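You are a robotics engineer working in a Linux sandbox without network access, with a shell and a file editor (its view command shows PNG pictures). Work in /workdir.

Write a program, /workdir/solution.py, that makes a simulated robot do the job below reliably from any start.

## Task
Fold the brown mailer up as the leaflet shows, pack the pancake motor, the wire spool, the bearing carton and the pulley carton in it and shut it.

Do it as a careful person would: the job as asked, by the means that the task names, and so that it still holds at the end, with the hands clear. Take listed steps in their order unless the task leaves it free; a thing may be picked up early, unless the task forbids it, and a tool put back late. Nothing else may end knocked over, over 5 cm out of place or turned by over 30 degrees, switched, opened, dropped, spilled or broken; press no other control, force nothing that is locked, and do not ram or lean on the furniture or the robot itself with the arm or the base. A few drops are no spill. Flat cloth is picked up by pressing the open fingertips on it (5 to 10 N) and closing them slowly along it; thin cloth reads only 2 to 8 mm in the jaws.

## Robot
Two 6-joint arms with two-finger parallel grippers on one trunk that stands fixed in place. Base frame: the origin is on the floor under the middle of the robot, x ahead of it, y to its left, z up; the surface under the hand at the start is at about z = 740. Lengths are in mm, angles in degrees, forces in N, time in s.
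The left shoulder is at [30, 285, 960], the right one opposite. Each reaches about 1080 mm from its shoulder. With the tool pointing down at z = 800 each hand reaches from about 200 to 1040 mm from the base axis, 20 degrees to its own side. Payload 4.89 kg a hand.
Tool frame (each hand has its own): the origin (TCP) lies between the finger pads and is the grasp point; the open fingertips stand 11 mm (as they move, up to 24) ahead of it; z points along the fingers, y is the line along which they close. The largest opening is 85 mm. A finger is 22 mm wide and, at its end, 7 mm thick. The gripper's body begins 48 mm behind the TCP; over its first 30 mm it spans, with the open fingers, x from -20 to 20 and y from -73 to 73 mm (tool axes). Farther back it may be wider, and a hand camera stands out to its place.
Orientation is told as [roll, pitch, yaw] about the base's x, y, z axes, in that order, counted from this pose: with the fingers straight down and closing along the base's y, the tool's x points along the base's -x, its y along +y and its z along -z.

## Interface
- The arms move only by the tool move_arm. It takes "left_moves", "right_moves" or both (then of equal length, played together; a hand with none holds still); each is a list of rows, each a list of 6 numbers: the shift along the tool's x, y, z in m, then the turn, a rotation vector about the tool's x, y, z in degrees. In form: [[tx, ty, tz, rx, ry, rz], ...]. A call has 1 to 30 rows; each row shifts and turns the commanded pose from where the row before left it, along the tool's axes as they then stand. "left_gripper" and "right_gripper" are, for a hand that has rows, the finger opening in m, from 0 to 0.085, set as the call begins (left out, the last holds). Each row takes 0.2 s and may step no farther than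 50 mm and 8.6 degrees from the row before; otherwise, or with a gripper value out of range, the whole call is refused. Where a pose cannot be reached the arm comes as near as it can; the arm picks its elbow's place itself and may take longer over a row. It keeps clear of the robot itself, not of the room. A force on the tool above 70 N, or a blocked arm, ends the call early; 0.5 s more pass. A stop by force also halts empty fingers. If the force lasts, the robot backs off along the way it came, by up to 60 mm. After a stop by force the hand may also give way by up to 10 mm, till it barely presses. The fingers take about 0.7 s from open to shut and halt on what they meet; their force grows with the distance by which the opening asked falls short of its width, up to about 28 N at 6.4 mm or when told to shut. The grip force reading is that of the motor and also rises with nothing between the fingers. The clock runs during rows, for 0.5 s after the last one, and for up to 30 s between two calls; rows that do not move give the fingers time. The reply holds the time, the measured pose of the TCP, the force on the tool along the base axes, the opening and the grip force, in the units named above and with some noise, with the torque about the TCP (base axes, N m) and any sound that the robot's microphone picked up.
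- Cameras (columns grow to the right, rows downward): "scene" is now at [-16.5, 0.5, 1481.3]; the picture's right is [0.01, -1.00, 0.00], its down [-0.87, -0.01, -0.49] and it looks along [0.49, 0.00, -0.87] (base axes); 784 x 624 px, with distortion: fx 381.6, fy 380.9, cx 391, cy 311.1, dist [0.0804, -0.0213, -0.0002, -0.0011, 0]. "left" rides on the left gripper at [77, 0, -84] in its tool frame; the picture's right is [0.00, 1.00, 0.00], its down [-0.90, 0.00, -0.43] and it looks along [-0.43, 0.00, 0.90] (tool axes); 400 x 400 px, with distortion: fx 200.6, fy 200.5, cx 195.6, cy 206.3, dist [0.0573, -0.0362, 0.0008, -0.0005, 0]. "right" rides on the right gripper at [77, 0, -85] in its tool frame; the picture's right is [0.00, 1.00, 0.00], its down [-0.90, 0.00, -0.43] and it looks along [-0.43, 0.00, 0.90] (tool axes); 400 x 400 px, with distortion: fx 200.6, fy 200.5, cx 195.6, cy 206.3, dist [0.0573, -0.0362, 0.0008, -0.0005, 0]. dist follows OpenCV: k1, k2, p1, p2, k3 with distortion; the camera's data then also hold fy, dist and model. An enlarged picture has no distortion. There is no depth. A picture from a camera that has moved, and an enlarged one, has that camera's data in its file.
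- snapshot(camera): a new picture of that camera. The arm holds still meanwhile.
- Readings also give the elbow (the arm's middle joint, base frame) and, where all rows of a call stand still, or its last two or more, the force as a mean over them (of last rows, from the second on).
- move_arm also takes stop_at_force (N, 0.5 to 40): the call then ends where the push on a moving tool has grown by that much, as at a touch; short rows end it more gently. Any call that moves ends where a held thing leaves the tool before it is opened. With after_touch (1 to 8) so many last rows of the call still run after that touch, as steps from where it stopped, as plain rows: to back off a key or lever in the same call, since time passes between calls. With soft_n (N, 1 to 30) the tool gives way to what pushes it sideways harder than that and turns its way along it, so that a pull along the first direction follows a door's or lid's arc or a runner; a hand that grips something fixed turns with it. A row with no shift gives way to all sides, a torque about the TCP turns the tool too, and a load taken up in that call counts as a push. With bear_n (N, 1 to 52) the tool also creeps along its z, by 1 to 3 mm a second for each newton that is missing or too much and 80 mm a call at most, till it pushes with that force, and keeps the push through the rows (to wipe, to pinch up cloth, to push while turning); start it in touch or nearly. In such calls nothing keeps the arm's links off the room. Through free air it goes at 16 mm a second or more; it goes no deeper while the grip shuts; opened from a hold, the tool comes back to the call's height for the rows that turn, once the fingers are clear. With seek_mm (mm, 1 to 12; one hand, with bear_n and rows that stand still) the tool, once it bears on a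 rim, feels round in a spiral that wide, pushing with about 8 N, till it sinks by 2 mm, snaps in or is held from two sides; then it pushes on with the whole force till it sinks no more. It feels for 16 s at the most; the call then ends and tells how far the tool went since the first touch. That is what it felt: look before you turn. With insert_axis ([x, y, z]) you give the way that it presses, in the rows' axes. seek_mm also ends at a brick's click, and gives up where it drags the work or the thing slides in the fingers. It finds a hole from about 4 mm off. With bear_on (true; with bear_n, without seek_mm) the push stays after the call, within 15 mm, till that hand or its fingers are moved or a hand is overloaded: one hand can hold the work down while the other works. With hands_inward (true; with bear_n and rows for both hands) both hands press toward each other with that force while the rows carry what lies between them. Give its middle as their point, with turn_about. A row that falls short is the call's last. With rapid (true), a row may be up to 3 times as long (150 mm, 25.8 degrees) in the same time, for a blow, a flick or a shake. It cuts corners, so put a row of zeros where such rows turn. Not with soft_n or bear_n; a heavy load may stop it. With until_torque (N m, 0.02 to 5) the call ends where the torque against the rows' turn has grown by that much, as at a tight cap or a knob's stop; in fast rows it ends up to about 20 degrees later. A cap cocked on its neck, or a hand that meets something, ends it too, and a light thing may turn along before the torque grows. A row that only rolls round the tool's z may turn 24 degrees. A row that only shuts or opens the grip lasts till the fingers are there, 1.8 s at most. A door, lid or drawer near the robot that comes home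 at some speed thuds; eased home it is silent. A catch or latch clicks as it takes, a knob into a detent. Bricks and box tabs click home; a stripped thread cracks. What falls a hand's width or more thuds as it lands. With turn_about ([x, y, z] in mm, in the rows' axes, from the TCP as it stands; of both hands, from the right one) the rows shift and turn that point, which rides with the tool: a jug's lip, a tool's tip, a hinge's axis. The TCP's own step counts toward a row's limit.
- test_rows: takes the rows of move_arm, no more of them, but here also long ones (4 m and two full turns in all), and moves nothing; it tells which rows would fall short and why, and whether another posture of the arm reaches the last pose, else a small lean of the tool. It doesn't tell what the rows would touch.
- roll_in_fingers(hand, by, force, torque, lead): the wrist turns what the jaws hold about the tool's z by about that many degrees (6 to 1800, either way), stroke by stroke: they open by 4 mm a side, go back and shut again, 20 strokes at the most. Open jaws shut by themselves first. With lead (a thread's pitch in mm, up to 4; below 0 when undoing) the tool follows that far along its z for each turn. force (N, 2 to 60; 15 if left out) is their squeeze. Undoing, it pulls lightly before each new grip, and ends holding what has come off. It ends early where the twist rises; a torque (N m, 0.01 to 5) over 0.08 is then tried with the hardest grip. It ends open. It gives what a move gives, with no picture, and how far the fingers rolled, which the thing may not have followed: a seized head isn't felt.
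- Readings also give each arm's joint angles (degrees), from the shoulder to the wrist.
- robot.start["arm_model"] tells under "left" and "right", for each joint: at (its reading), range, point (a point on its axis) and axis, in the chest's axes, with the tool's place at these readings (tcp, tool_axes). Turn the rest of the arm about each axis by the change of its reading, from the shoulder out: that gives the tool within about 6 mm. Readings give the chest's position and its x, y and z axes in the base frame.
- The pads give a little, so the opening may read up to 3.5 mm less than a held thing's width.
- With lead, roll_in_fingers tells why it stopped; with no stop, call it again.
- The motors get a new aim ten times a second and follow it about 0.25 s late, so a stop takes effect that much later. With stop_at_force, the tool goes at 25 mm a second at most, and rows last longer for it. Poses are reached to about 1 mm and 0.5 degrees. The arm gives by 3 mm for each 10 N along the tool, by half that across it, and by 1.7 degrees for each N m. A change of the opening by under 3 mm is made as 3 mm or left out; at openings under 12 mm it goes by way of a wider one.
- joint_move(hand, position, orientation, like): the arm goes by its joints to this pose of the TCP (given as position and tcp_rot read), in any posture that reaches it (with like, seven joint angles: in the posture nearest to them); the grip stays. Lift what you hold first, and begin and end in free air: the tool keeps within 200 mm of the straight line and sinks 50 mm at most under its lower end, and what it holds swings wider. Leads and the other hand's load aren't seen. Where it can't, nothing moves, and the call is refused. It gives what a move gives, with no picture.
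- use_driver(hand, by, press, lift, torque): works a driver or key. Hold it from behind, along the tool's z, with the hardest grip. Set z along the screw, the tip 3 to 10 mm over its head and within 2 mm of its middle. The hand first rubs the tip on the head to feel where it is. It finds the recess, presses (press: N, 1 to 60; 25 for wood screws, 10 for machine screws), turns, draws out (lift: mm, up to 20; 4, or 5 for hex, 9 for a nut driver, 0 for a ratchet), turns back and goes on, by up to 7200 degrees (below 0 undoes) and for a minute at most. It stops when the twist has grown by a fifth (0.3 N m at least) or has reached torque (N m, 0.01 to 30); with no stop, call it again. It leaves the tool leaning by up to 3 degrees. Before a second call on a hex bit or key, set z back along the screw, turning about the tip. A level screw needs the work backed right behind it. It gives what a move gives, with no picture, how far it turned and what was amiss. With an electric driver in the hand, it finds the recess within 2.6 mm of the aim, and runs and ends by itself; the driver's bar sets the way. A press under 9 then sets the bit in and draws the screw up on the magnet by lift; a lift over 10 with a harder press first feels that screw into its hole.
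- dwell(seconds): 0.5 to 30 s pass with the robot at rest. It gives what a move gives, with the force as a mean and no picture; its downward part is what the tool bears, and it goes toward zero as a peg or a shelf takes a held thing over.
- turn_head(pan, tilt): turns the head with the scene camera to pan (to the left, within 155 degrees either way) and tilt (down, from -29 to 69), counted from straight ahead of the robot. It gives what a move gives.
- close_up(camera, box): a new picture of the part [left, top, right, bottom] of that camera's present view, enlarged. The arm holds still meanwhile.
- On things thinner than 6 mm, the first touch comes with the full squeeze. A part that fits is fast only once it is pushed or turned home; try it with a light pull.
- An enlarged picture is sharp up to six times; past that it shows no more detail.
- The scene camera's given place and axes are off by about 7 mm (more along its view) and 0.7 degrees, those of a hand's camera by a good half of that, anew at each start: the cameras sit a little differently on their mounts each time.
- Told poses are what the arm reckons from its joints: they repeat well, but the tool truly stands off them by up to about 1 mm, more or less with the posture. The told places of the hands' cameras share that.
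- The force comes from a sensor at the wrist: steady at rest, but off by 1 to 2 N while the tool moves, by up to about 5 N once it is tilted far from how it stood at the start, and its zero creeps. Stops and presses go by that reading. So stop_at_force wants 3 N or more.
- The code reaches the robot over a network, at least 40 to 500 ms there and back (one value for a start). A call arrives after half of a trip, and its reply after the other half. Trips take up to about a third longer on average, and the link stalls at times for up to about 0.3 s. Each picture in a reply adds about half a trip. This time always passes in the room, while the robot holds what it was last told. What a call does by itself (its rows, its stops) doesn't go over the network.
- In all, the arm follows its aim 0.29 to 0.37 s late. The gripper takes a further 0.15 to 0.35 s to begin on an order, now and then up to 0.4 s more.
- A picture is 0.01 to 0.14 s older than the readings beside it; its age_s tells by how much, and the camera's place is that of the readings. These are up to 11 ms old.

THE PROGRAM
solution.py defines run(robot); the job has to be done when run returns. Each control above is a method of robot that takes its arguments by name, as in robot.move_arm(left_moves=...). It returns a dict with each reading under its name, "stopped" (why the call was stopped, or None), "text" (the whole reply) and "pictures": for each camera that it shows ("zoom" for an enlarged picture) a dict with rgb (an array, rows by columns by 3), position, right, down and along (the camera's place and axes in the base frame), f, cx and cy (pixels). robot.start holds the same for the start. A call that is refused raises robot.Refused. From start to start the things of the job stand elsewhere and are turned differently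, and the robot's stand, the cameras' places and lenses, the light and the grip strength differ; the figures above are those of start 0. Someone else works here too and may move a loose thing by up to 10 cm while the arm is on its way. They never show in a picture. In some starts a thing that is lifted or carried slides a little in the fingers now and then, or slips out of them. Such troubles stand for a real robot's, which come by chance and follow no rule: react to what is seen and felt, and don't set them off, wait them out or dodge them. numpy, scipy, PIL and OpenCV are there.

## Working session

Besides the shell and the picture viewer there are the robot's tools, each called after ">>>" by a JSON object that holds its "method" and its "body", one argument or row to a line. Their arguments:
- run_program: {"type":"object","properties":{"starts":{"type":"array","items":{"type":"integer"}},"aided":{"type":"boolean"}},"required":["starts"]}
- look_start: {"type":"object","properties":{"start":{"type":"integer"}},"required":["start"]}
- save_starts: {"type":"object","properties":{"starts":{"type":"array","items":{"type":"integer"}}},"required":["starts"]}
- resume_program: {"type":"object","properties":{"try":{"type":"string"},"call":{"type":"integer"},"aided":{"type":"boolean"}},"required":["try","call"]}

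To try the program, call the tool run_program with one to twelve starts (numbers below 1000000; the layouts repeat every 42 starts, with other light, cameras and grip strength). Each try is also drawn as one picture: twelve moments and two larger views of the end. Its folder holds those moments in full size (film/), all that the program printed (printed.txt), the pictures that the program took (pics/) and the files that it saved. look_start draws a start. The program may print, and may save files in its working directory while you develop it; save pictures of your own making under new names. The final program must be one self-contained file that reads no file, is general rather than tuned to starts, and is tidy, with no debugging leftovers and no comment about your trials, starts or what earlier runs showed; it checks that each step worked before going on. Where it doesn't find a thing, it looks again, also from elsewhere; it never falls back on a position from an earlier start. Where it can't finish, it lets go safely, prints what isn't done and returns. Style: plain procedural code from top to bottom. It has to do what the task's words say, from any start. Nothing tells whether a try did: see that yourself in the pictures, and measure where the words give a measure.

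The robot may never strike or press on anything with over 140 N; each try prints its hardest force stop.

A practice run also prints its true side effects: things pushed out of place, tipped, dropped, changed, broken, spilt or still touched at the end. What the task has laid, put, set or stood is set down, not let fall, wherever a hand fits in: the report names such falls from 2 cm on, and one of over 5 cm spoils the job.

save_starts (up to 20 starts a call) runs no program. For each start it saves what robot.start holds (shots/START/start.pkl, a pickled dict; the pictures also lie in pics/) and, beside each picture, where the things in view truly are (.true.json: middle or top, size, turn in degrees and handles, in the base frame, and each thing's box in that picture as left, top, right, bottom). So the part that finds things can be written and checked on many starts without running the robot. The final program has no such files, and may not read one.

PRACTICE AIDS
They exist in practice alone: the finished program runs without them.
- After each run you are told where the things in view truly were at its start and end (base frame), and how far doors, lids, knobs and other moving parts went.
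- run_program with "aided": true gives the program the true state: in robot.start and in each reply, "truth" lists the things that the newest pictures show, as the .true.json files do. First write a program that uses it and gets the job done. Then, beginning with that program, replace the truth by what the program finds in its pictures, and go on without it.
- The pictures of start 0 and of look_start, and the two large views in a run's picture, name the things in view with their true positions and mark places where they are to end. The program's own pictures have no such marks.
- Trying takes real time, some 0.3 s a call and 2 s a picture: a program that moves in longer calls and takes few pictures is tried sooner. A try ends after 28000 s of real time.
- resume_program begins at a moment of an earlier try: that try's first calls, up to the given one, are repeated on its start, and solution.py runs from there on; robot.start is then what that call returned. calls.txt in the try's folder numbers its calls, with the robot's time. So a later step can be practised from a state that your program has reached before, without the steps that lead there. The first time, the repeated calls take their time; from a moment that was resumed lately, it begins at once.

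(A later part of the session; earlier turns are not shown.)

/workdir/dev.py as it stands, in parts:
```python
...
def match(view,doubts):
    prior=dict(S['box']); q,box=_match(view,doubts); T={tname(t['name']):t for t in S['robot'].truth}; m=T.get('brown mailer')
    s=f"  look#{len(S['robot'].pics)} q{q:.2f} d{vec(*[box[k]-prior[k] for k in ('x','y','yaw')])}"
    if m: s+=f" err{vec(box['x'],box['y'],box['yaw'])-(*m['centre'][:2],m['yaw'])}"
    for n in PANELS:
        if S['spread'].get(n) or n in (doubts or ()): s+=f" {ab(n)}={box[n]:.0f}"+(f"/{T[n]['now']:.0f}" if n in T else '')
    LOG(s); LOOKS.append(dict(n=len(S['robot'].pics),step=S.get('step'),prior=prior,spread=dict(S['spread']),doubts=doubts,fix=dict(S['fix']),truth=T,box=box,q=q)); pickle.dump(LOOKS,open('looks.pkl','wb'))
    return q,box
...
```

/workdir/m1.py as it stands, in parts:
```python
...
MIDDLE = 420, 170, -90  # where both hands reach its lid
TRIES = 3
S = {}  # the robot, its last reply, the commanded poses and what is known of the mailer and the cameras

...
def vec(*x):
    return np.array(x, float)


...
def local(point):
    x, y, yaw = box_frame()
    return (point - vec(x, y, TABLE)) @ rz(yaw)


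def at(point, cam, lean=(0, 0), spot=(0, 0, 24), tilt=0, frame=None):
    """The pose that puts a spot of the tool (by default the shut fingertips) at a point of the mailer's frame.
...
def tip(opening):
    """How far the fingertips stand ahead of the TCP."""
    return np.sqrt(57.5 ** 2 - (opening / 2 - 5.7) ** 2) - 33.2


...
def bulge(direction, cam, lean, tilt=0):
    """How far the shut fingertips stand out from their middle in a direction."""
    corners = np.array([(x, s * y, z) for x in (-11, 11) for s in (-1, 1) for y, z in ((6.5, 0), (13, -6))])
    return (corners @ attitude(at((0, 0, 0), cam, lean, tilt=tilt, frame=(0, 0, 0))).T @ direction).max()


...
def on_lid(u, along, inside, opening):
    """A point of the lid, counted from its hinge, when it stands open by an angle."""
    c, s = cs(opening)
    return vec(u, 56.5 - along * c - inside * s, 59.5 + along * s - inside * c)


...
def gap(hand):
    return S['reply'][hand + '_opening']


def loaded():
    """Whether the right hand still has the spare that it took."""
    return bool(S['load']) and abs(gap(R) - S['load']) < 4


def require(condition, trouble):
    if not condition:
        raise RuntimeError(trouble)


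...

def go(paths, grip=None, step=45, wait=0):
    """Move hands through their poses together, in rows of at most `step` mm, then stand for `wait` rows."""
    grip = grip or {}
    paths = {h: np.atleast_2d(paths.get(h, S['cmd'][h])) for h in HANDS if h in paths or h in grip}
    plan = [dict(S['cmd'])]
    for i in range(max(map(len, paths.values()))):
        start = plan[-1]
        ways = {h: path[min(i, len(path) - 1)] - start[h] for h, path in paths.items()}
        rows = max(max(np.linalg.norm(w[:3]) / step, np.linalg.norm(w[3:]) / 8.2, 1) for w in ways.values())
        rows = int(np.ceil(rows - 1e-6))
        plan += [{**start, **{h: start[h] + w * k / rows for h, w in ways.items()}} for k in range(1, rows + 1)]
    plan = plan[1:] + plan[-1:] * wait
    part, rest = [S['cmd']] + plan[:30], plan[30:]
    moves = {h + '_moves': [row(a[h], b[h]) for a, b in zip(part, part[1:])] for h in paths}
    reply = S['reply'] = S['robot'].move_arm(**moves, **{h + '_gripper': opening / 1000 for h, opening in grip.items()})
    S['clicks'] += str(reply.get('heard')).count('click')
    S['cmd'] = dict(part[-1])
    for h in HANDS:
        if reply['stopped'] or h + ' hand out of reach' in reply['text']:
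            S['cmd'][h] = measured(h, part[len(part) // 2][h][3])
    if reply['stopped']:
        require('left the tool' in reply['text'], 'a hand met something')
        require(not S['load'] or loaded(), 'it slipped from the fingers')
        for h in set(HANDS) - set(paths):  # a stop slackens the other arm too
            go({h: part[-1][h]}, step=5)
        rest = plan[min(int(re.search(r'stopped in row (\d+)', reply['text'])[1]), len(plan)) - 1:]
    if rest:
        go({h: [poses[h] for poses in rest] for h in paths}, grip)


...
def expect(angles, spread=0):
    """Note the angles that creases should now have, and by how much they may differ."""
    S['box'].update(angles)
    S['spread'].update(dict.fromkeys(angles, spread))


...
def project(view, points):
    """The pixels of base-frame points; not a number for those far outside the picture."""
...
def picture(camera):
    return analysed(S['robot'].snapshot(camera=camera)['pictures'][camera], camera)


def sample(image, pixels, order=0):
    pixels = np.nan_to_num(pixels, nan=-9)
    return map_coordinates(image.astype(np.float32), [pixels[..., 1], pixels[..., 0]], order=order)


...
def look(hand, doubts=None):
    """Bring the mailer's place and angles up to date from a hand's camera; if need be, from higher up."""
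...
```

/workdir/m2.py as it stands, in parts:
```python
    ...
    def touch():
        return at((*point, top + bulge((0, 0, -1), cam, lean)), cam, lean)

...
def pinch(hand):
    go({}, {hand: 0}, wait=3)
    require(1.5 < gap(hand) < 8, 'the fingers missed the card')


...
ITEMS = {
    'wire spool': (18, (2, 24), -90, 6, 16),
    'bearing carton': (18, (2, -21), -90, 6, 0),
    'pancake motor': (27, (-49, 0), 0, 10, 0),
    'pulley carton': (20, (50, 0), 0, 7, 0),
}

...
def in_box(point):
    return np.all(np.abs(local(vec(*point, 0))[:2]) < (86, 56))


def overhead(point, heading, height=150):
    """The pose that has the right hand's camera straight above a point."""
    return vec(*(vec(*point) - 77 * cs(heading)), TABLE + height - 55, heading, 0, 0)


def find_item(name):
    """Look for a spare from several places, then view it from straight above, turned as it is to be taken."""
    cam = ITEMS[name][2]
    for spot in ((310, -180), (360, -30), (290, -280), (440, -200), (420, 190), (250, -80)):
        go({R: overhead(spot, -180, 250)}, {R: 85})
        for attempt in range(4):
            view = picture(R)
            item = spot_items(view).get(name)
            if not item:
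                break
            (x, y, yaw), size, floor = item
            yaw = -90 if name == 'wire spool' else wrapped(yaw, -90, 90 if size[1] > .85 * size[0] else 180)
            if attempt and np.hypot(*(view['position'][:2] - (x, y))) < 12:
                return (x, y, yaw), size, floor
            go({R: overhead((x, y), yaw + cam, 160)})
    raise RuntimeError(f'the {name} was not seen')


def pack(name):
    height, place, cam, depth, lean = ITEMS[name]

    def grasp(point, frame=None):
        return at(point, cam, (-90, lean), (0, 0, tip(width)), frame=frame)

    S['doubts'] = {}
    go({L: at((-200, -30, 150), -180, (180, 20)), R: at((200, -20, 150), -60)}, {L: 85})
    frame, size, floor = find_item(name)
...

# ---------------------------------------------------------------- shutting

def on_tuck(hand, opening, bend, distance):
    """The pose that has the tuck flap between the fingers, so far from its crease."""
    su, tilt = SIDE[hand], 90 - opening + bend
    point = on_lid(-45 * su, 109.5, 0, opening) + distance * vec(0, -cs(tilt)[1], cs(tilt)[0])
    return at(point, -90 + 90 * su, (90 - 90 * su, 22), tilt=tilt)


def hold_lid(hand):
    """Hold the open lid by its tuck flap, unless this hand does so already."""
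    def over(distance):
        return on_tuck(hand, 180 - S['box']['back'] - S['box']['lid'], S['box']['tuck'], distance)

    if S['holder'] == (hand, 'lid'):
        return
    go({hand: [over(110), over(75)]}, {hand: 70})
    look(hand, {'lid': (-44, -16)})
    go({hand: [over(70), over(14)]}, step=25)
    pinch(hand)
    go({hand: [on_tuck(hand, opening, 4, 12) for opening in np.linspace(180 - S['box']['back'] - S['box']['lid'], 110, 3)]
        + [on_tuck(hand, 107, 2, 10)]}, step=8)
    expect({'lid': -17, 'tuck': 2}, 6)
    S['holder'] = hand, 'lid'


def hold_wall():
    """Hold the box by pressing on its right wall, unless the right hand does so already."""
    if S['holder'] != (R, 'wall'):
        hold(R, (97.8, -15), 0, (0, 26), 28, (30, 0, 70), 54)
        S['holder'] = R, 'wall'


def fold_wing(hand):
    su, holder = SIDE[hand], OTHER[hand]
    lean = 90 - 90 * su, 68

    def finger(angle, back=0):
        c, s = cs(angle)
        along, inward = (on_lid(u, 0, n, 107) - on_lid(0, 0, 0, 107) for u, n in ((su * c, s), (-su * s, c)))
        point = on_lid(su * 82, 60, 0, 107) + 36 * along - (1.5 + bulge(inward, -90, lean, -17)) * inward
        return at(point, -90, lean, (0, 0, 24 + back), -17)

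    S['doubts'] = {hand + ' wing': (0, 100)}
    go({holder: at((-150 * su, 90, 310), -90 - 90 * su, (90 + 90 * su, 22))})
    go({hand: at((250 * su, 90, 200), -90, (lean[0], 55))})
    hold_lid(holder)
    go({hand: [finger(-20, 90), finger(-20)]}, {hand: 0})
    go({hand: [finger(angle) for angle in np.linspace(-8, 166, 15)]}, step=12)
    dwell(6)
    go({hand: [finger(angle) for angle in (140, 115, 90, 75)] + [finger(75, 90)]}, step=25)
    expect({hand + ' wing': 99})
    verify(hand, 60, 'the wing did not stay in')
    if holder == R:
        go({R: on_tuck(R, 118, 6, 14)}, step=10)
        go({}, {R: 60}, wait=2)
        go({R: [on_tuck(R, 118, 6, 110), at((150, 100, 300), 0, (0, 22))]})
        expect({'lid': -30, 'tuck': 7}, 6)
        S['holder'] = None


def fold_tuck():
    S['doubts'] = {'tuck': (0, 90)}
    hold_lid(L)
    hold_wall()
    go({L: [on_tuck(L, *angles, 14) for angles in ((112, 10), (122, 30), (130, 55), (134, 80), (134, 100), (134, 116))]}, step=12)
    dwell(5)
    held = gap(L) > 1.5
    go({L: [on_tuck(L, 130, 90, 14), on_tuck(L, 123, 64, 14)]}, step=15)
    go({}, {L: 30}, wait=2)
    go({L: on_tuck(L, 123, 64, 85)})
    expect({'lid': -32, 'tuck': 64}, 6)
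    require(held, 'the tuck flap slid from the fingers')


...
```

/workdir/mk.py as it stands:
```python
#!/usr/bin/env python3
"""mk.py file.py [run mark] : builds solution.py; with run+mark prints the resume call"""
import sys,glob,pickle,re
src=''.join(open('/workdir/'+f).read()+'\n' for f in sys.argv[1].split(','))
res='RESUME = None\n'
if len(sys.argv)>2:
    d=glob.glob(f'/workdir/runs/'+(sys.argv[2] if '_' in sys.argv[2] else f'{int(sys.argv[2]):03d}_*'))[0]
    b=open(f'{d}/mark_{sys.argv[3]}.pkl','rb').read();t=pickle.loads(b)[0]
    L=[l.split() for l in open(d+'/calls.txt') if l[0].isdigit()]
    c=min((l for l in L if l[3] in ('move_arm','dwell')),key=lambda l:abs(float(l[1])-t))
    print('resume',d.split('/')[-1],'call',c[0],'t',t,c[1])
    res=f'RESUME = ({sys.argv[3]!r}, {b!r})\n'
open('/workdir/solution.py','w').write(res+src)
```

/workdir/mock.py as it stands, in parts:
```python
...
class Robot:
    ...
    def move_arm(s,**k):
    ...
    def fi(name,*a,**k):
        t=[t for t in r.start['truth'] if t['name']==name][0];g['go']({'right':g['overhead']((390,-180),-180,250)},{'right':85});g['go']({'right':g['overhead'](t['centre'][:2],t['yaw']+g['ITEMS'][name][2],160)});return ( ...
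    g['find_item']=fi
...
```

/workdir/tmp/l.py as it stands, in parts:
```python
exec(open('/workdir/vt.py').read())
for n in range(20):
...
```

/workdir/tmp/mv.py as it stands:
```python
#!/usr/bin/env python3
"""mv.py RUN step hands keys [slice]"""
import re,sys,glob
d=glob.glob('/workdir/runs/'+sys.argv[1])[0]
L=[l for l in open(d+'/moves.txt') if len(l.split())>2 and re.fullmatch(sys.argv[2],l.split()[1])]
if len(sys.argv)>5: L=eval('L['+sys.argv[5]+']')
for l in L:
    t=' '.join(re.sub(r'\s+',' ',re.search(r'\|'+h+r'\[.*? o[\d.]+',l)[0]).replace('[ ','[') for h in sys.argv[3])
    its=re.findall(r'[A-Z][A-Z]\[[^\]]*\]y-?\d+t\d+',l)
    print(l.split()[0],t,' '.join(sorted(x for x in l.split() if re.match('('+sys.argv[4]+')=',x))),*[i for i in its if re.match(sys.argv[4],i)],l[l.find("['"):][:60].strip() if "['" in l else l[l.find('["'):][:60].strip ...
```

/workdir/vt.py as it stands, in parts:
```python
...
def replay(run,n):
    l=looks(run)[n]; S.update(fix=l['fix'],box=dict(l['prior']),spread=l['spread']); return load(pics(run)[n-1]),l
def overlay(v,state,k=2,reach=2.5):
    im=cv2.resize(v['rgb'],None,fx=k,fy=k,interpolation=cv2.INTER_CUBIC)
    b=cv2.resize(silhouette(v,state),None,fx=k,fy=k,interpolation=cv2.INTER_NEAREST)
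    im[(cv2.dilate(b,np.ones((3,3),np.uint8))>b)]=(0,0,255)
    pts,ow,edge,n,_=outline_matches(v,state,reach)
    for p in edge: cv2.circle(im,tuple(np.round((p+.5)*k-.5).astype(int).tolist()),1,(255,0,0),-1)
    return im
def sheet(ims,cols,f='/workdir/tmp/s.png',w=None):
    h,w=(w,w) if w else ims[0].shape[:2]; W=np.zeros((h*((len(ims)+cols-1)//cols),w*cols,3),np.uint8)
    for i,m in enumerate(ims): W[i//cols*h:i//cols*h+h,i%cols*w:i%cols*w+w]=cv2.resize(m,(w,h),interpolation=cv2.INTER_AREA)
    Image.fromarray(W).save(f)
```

View /workdir/runs/039_start14/film.png

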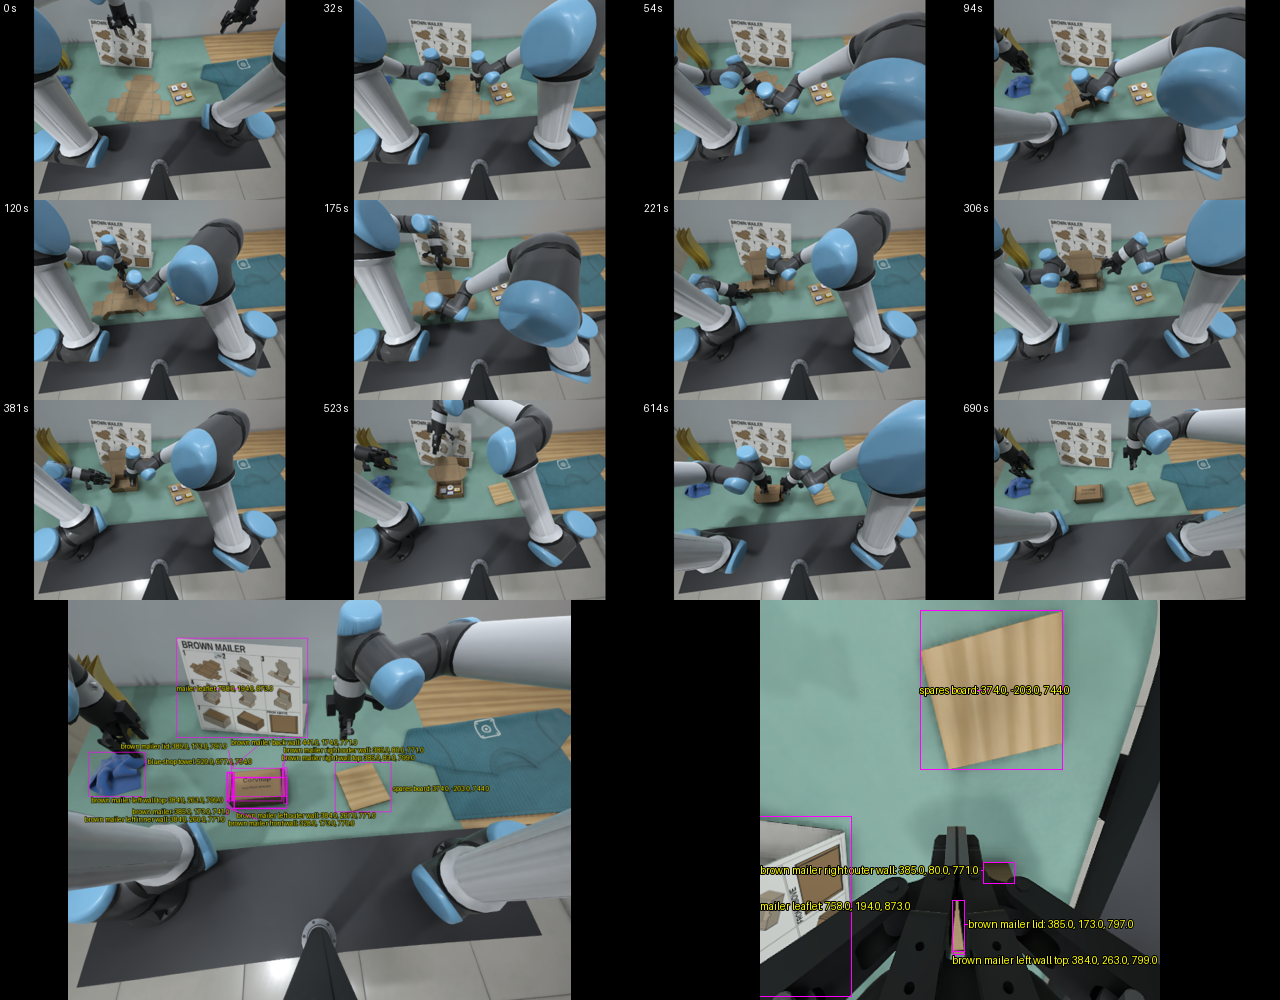

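```bash
cd /workdir && python3 tmp/mv.py 039_start7 'ws' r 'WS' 0:14; echo; python3 tmp/mv.py 039_start14 'shut' lr 'lid|tuck|front|back'; echo;  python3 tmp/mv.py 039_start2 'shut' lr 'lid|tuck|front|back'
```

```text
478.7 |r[200.7 -20.8 151.4] F[-0.3 1. 0.1] o40.0  WS[404.3 -44.   18. ]y-125t0 
481.3 |r[351. -31.8 183.5] F[-0.5 1.3 0.9] o85.2  WS[404.3 -44.   18. ]y-125t0 
483.6 |r[405.3 31.4 93.2] F[-0.5 0.7 0.5] o85.2  WS[404.3 -44.   18. ]y-125t0 
486.9 |r[404.1 -46.3 20.7] F[-1.5 1.8 6.3] o66.4  WS[392.3 -59.   18. ]y-130t0 
493.4 |r[404.8 -45.1 14.9] F[1. 0.6 6.2] o37.2  WS[397.3 -60.   18. ]y-133t0 
495.0 |r[348.7 -36.5 50. ] F[0.5 0.5 0.2] o34.0  WS[396.3 -60.   18. ]y-133t0 ['stopped in row 3 (right hand): the held thing left the too
496.3 |r[348.8 -36.5 50. ] F[0.7 0.6 -0.2] o34.0  WS[396.3 -60.   18. ]y-133t0 
498.3 |r[185.4 -10.4 50.3] F[0.6 1.5 -0.1] o34.0  WS[396.3 -60.   18. ]y-133t0 
501.1 |r[2.6 23.6 80.3] F[-0. 0.9 -0.3] o34.0  WS[395.7 -57.9  18. ]y-133t0 
503.1 |r[2.6 24.1 17.9] F[0.8 0.4 0.9] o34.0  WS[395.7 -57.9  18. ]y-133t0 
504.8 |r[2.8 24.1 9.1] F[1.1 0.8 0.2] o34.0  WS[395.7 -57.9  18. ]y-133t0 
506.9 |r[2.8 23.7 10.2] F[0.6 1. 0. ] o44.0  WS[395.7 -57.9  18. ]y-133t0 
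509.0 |r[2.7 23.7 111.1] F[0.6 1.3 -0.1] o44.0  WS[395.7 -57.9  18. ]y-133t0 
530.8 |r[201.1 -20.2 163.1] F[0.4 1.1 1. ] o85.2  WS[394.7 -61.2  18. ]y-133t0 

622.4 |l[0.2 6.8 179. ] F[-0.1 -0.7 -1.1] o52.5 |r[96.1 -15.8 58.3] F[4.7 -0.1 24.3] o0.0 front=90 lid=34 tuck=65 
628.2 |l[0.4 -24. 67.9] F[-0.1 0.1 2.8] o53.1 |r[96.4 -15.8 57.9] F[5.7 0.1 24. ] o0.0 front=90 lid=73 tuck=110 
630.0 |l[1. -39.5 74.7] F[0.1 0.2 1.4] o52.5 |r[96.8 -15.8 58.1] F[2.6 0.7 2.7] o0.0 front=90 lid=77 tuck=100 ['stopped in row 4 (left hand): the held thing left the tool
631.2 |l[1. -39.3 74.7] F[-0.1 -0.2 0.3] o52.5 |r[96.6 -15.9 57.8] F[4.4 -0.5 21.3] o0.0 front=90 lid=77 tuck=100 
633.0 |l[0.8 -39.9 71.5] F[0.6 7.8 30.7] o54.8 |r[96.6 -15.9 57.8] F[3.7 -0.6 21.3] o0.0 front=90 lid=78 tuck=100 
634.0 |l[-0.3 -39.4 98. ] F[0.4 -0.6 -1. ] o52.5 |r[96.3 -16. 57.6] F[3.8 -1.2 22. ] o0.0 front=90 lid=77 tuck=100 
636.4 |l[0.1 -39.9 94.8] F[0.2 -0.7 -0.9] o0.0 |r[96.3 -16. 57.6] F[3.9 -1.5 22.2] o0.0 front=90 lid=77 tuck=100 
639.3 |l[0.4 -37.5 79.2] F[-1.6 -1. 6.4] o0.0 |r[96.7 -15.4 57.9] F[1.7 -2.4 5.6] o0.0 front=90 lid=79 tuck=98 ['stopped in row 9 (left hand): the force on the tool passed
654.9 |l[-277.8 55.8 203.7] F[0.5 -0.2 -0.7] o0.0 |r[127. -14.9 128.3] F[0.1 -0.2 0.5] o0.0 back=90 front=90 lid=79 tuck=98 
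656.6 |l[-277.3 54.2 203.7] F[0.3 -0.6 -0.2] o0.0 |r[97. -14.6 64.1] F[0.3 -0.3 1.3] o0.0 back=90 front=90 lid=79 tuck=98 
658.0 |l[-277.2 54.1 203.8] F[0.8 -0.4 -0.3] o0.0 |r[95.5 -14.5 58.7] F[2.3 -3.6 18.7] o0.0 back=90 front=90 lid=79 tuck=98 
659.0 |l[-277.1 54. 203.9] F[1. -0.1 -0.6] o0.0 |r[95.4 -14.4 58.5] F[4.8 -4.7 26.8] o0.0 back=90 front=90 lid=78 tuck=98 
661.3 |l[-0.3 5. 175.4] F[-0.3 -1.2 -1.3] o52.1 |r[95.4 -14.2 58.5] F[4. -4.5 26.9] o0.0 back=90 front=90 lid=78 tuck=98 
667.1 |l[-0.9 -24.7 65.4] F[-0.4 -0.4 3.9] o52.1 |r[95.4 -14. 58.4] F[4.8 -3.5 26.3] o0.0 back=91 front=89 lid=92 tuck=88 
669.5 |l[-0.9 -47.9 57.4] F[-0.6 -0.3 2.6] o52.1 |r[95.4 -13.9 58.4] F[4.6 -3.3 26.1] o0.0 back=91 front=89 lid=92 tuck=88 
670.5 |l[-0.8 -40.8 96.7] F[-0.2 -0.6 -0.3] o52.1 |r[95.3 -13.9 58.4] F[4.6 -3.2 26.6] o0.0 back=91 front=89 lid=92 tuck=88 
672.5 |l[-0.4 -40.3 93.6] F[-0.2 -0.3 -0.4] o0.0 |r[95.3 -13.9 58.4] F[4.4 -3.3 26.2] o0.0 back=91 front=89 lid=92 tuck=88 
675.1 |l[-0.7 -40.4 56.6] F[-1.5 -2.2 13.5] o0.0 |r[95.1 -13.7 58.4] F[4.2 -2.9 26.3] o0.0 back=91 front=89 lid=92 tuck=88 
681.8 |l[-0.8 -40.3 56.6] F[-1.3 -2.3 14.8] o0.0 |r[95.1 -13.6 58.3] F[4. -2.4 25.8] o0.0 back=91 front=89 lid=92 tuck=88 
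683.8 |l[-21.1 -61. 152.5] F[-0.1 0. -0.8] o60.1 |r[95. -13.5 58.3] F[5.2 -2.1 26.8] o0.0 back=91 front=89 lid=92 tuck=88 

576.6 |l[0.8 6.6 177.5] F[-0.5 0.1 -0.1] o52.5 |r[94.7 -14.1 57.8] F[2.5 -0.7 22.6] o0.0 front=90 lid=35 tuck=65 
582.3 |l[1.1 -23.3 66.5] F[-0.5 -0.6 3.6] o52.1 |r[94.9 -14. 57.5] F[3.5 -0.1 22.7] o0.0 front=90 lid=76 tuck=108 
584.6 |l[0.9 -47.1 58.4] F[-0.5 1.4 2.6] o51.7 |r[94.9 -14. 57.4] F[3.6 -0.2 22.1] o0.0 front=89 lid=90 tuck=89 
585.4 |l[0.8 -40.1 97.8] F[0.3 0.1 -0.5] o51.2 |r[94.9 -14. 57.4] F[3.3 0.1 21.8] o0.0 front=89 lid=91 tuck=89 
587.3 |l[1.2 -40. 94.8] F[-0. 0.2 0.2] o0.0 |r[94.9 -14. 57.4] F[3.3 -0. 22. ] o0.0 front=89 lid=91 tuck=89 
589.7 |l[1.3 -38.9 56.6] F[-1.6 -1.5 11.1] o0.0 |r[94.9 -14. 57.4] F[3.3 0.3 21.8] o0.0 front=89 lid=91 tuck=88 
596.3 |l[1.1 -38.7 56.6] F[-1.5 -1.3 11.4] o0.0 |r[94.8 -14. 57.4] F[3.2 0.7 21.7] o0.0 front=89 lid=92 tuck=88 
598.1 |l[-19.7 -59.7 154.3] F[0.6 0. 0.1] o60.9 |r[94.8 -13.7 57.3] F[3.3 0.3 21.8] o0.0 back=91 front=89 lid=92 tuck=88 
```

```bash
cd /workdir && cat vt.py; cat tmp/errs.py; for n in 14 2 7; do python3 tmp/mv.py 039_start$n 'ws|bc|pm|pc' r 'XX' | awk '{print $NF=="" ? "" : $0}' | grep -oE " o[0-9.]+" | tr -d '\n' | sed 's/ o85\.[0-9]//g'; echo; done
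```

```text
import json,glob,time,sys,pickle
exec(open('/workdir/m1.py').read()); exec(open('/workdir/m2.py').read())
np.set_printoptions(suppress=True, precision=1, linewidth=200)
from PIL import Image
def reset(): S.update(tint={}, fix={c: np.zeros(6) for c in ('scene', *HANDS)})
reset()
def load(f):
    p={k:(np.array(v) if isinstance(v,list) else v) for k,v in json.load(open(f[:-4]+'.json')).items()}; p['rgb']=np.array(Image.open(f).convert('RGB'))
    c=f[:-4].split('_')[-1]; return analysed(p,c)
def pics(run): return [f for f in sorted(glob.glob(f'/workdir/runs/{run}/pics/*.png')) if '/000_' not in f]
def looks(run): return {l['n']:l for l in pickle.load(open(f'/workdir/runs/{run}/looks.pkl','rb'))}
def replay(run,n):
    l=looks(run)[n]; S.update(fix=l['fix'],box=dict(l['prior']),spread=l['spread']); return load(pics(run)[n-1]),l
def overlay(v,state,k=2,reach=2.5):
    im=cv2.resize(v['rgb'],None,fx=k,fy=k,interpolation=cv2.INTER_CUBIC)
    b=cv2.resize(silhouette(v,state),None,fx=k,fy=k,interpolation=cv2.INTER_NEAREST)
    im[(cv2.dilate(b,np.ones((3,3),np.uint8))>b)]=(0,0,255)
    pts,ow,edge,n,_=outline_matches(v,state,reach)
    for p in edge: cv2.circle(im,tuple(np.round((p+.5)*k-.5).astype(int).tolist()),1,(255,0,0),-1)
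    return im
def sheet(ims,cols,f='/workdir/tmp/s.png',w=None):
    h,w=(w,w) if w else ims[0].shape[:2]; W=np.zeros((h*((len(ims)+cols-1)//cols),w*cols,3),np.uint8)
    for i,m in enumerate(ims): W[i//cols*h:i//cols*h+h,i%cols*w:i%cols*w+w]=cv2.resize(m,(w,h),interpolation=cv2.INTER_AREA)
    Image.fromarray(W).save(f)
import sys,glob,pickle,numpy as np,collections
np.set_printoptions(suppress=True, precision=1, linewidth=200)
D=collections.OrderedDict()
for run in sys.argv[1:]:
  for d in sorted(glob.glob(f'/workdir/runs/{run}*')):
    cnt=collections.Counter()
    try: ls=pickle.load(open(d+'/looks.pkl','rb'))
    except Exception: continue
    for l in ls:
        cnt[l['step']]+=1; m=l['truth'].get('brown mailer')
        if not m: D.setdefault((l['step'],cnt[l['step']]),[]).append(f"q{l['q']:.2f}"); continue
        e=np.array([l['box'][k] for k in('x','y','yaw')])-(*m['centre'][:2],m['yaw'])
        D.setdefault((l['step'],cnt[l['step']]),[]).append(f"q{l['q']:.2f} {e[0]:.1f},{e[1]:.1f},{e[2]:.1f}")
for k,v in D.items():
    if k[0]!='see' and k[1]<4: print(k[0],k[1],' | '.join(v))
 o39.9 o84.8 o84.8 o62.7 o43.2 o43.2 o43.2 o43.2 o43.2 o50.2 o50.2 o50.2 o84.8 o84.8 o66.7 o45.9 o45.9 o45.9 o45.9 o45.9 o52.8 o52.8 o52.8 o58.4 o41.9 o41.9 o41.9 o41.9 o41.9 o49.2 o49.2 o49.2 o47.2 o28.1 o28.1 o28.1 o28.1 o28.1 o34.6 o34.6
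 o39.9 o62.4 o44.1 o44.1 o44.1 o44.1 o44.1 o51.7 o51.7 o51.7 o67.2 o46.0 o46.0 o46.0 o46.0 o46.0 o52.7 o52.7 o52.7 o84.8 o84.8 o58.8 o42.0 o42.0 o42.0 o42.0 o42.0 o49.1 o49.6 o49.1 o46.4 o27.9 o27.9 o27.9 o27.9 o27.9 o34.9 o34.9
 o40.0 o66.4 o37.2 o34.0 o34.0 o34.0 o34.0 o34.0 o34.0 o44.0 o44.0 o63.2 o44.0 o44.0 o44.0 o44.0 o44.0 o51.6 o51.6 o51.6 o67.2 o46.0 o46.0 o46.0 o46.0 o46.0 o52.8 o52.8 o52.8 o84.8 o84.8 o58.8 o42.0 o42.0 o42.0 o42.0 o42.0 o49.2 o49.2 o49.2 o47.2 o28.0 o28.0 o28.0 o28.0 o28.0 o34.8 o34.8
```

```bash
cd /workdir && cat > tmp/a.py <<'E'
exec(open('/workdir/vt.py').read())
ims=[]
for run,n in (('039_start14',47),('039_start2',47),('039_start7',53)):
    v,l=replay(run,n); ims.append(overlay(v,l['prior'],1)); 
for run,n in (('039_start14',47),('039_start2',47),('039_start7',53)):
    v,l=replay(run,n); ims.append(overlay(v,l['box'],1)); 
sheet(ims,3)
E
python3 tmp/a.py
```

```text
(no output)
```

View /workdir/tmp/s.png

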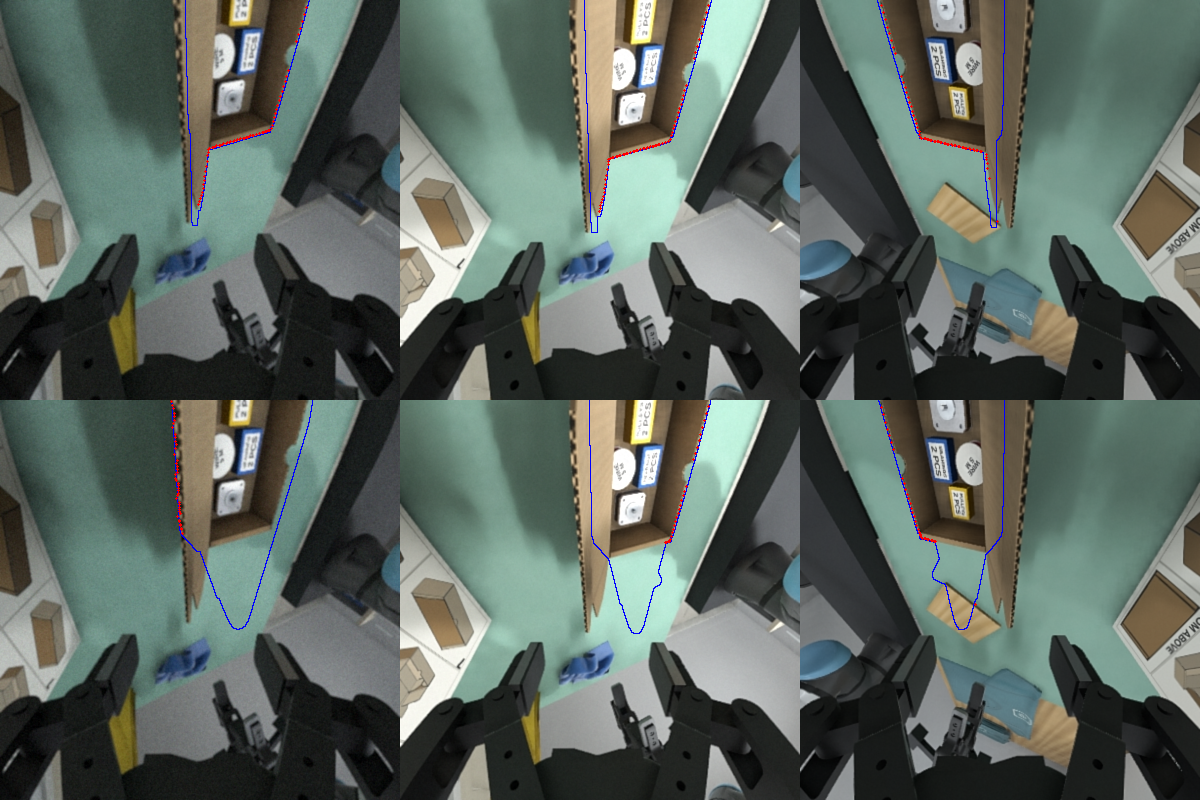

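```bash
cd /workdir && python3 - <<'E'
def rep(a,b):
    global s
    assert s.count(a)==1,(a,s.count(a))
    s=s.replace(a,b)
s=open('m1.py').read()
rep("TRIES = 3\n","HELD = 116  # how far open the lid is held while its wings are folded\nTRIES = 3\n")
rep("abs(gap(R) - S['load']) < 4","abs(gap(R) - S['load']) < 3.5")
rep('''def go(paths, grip=None, step=45, wait=0):
    """Move hands through their poses together, in rows of at most `step` mm, then stand for `wait` rows."""
''','''def go(paths, grip=None, step=45, wait=0, gently=False):
    """Move hands through their poses together, in rows of at most `step` mm, then stand for `wait` rows.

    A gentle move may end early, at a touch.
    """
''')
rep('''    reply = S['reply'] = S['robot'].move_arm(**moves, **{h + '_gripper': opening / 1000 for h, opening in grip.items()})
''','''    moves.update({h + '_gripper': opening / 1000 for h, opening in grip.items()}, **{'stop_at_force': 6} if gently else {})
    reply = S['reply'] = S['robot'].move_arm(**moves)
''')
rep('''    if reply['stopped']:
        require('left''','''    if reply['stopped'] and not gently:
        require('left''')
open('m1.py','w').write(s)
s=open('m2.py').read()
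rep('''    'wire spool': (18, (2, 24), -90, 6, 16),
    'bearing carton': (18, (2, -21), -90, 6, 0),
    'pancake motor': (27, (-49, 0), 0, 10, 0),
    'pulley carton': (20, (50, 0), 0, 7, 0),
''','''    'wire spool': (18, (6, 24), -90, 6, 16),
    'bearing carton': (18, (6, -21), -90, 6, 0),
    'pancake motor': (27, (-45, 0), 0, 10, 0),
    'pulley carton': (20, (51, 0), 0, 9, 0),
''')
rep('''    cam = ITEMS[name][2]
''','')
rep("go({R: overhead((x, y), yaw + cam, 160)})","go({R: overhead((x, y), yaw - 90, 160)})")
old=s[s.index("def pack(name):"):s.index("# ---------------------------------------------------------------- shutting")]
new='''def lower(pose):
    """Lower the right hand gently to a pose; gives the height above it at which something stopped the hand."""
    go({R: pose}, step=12, gently=True)
    return S['cmd'][R][2] - pose[2]


def pack(name):
    """Take a spare by the ends of its long side and set it down at its place in the box."""
    height, place, cam, depth, lean = ITEMS[name]

    def grasp(point, frame=None):
        return at(point, -90 if frame else cam, (-90, lean), (0, 0, tip(width)), frame=frame)

    S['doubts'] = {}
    go({L: at((-200, -30, 150), -180, (180, 20)), R: at((200, -20, 150), -60)}, {L: 85})
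    frame, (width, _), floor = find_item(name)
    later = [item[1] for item in list(ITEMS.values())[list(ITEMS).index(name) + 1:]]
    if in_box(frame[:2]) and all(np.hypot(*(local(vec(*frame))[:2] - other)) > 42 for other in later):
        return
    go({R: [grasp((0, 0, floor + 65), frame), grasp((0, 0, floor + 42), frame)]}, {R: width + 18})
    require(lower(grasp((0, 0, floor + depth), frame)) < 2, 'a finger came down on something')
    go({}, {R: width - 11}, wait=2)
    require(abs(gap(R) - width) < 5, 'the fingers missed it')
    width = S['load'] = gap(R)
    clear = depth + (72 if in_box(frame[:2]) else 45)
    go({R: [grasp((0, 0, clear), frame), grasp((185, -10, clear))]})
    look(L)
    go({R: [grasp((160, -10, depth + 74)), grasp((*place, depth + 74)), grasp((*place, depth + 45))]})
    require(loaded(), 'it slipped from the fingers')
    require(lower(grasp((*place, depth + 2.5))) < 9, 'it came down on something')
    S['load'] = None
    go({}, {R: width + 7}, wait=2)
    go({R: grasp((*place, 110))}, step=25)
    view = picture(R)
    top = np.array([at((place[0] + du, place[1] + dv, 3 + height), 0, spot=(0, 0, 0))[:3] for du in (-6, 0, 6) for dv in (-6, 0, 6)])
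    require(sample(view['card'], project(view, top)).mean() < .5, 'it does not lie at its place')


'''
s=s.replace(old,new)
old=s[s.index("def hold_lid(hand):"):s.index("def hold_wall():")]
new='''def hold_lid(hand):
    """Hold the open lid by its tuck flap, unless this hand does so already."""
    if S['holder'] == (hand, 'lid'):
        return
    opening, bend = 180 - S['box']['back'] - S['box']['lid'], S['box']['tuck']
    go({hand: [on_tuck(hand, opening, bend, distance) for distance in (110, 75)]}, {hand: 70})
    go({hand: on_tuck(hand, opening, bend, 14)}, step=25)
    pinch(hand)
    go({hand: on_tuck(hand, HELD, 6, 12)}, step=6)
    expect({'lid': 90 - HELD, 'tuck': 6}, 5)
    S['holder'] = hand, 'lid'


'''
s=s.replace(old,new)
rep('''on_lid(u, 0, n, 107) - on_lid(0, 0, 0, 107)''','''on_lid(u, 0, n, HELD) - on_lid(0, 0, 0, HELD)''')
rep('''on_lid(su * 82, 60, 0, 107) + 36 * along - (1.5 + bulge(inward, -90, lean, -17)) * inward
        return at(point, -90, lean, (0, 0, 24 + back), -17)''','''on_lid(su * 82, 60, 0, HELD) + 36 * along - (1.5 + bulge(inward, -90, lean, 90 - HELD)) * inward
        return at(point, -90, lean, (0, 0, 24 + back), 90 - HELD)''')
rep("np.linspace(-8, 166, 15)","np.linspace(-8, 156, 15)")
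rep("expect({hand + ' wing': 99})","expect({hand + ' wing': 96})")
rep('''        go({R: on_tuck(R, 118, 6, 14)}, step=10)
        go({}, {R: 60}, wait=2)
        go({R: [on_tuck(R, 118, 6, 110), at((150, 100, 300), 0, (0, 22))]})
        expect({'lid': -30, 'tuck': 7}, 6)
''','''        go({}, {R: 70}, wait=2)
        go({R: [on_tuck(R, HELD, 6, 110), at((150, 100, 300), 0, (0, 22))]})
        expect({'lid': -34, 'tuck': 7}, 6)
''')
rep("((112, 10), (122, 30),","((118, 14), (124, 30),")
open('m2.py','w').write(s)
s=open('mock.py').read()
s=s.replace("t['yaw']+g['ITEMS'][name][2],160)","t['yaw']-90,160)")
open('mock.py','w').write(s)
s=open('dev.py').read()
s=s.replace("truth=T,box=box,q=q","truth=T,box=dict(box),q=q")
open('dev.py','w').write(s)
E
./mk.py m1.py,m2.py,dev.py && for n in 14 7; do python3 mock.py $n 2>&1 | tail -40 | cut -c1-170 | grep -v -E "ears|side|shut|back|far"; done
```

```text
   MOCK tuck 914 {'left cam~left wing': -17}
   MOCK tuck 917 {'left cam~left wing': -5}
total time 574 calls 254
   MOCK tuck 914 {'left cam~left wing': -16}
   MOCK tuck 917 {'left cam~left wing': -5}
total time 566 calls 249
```

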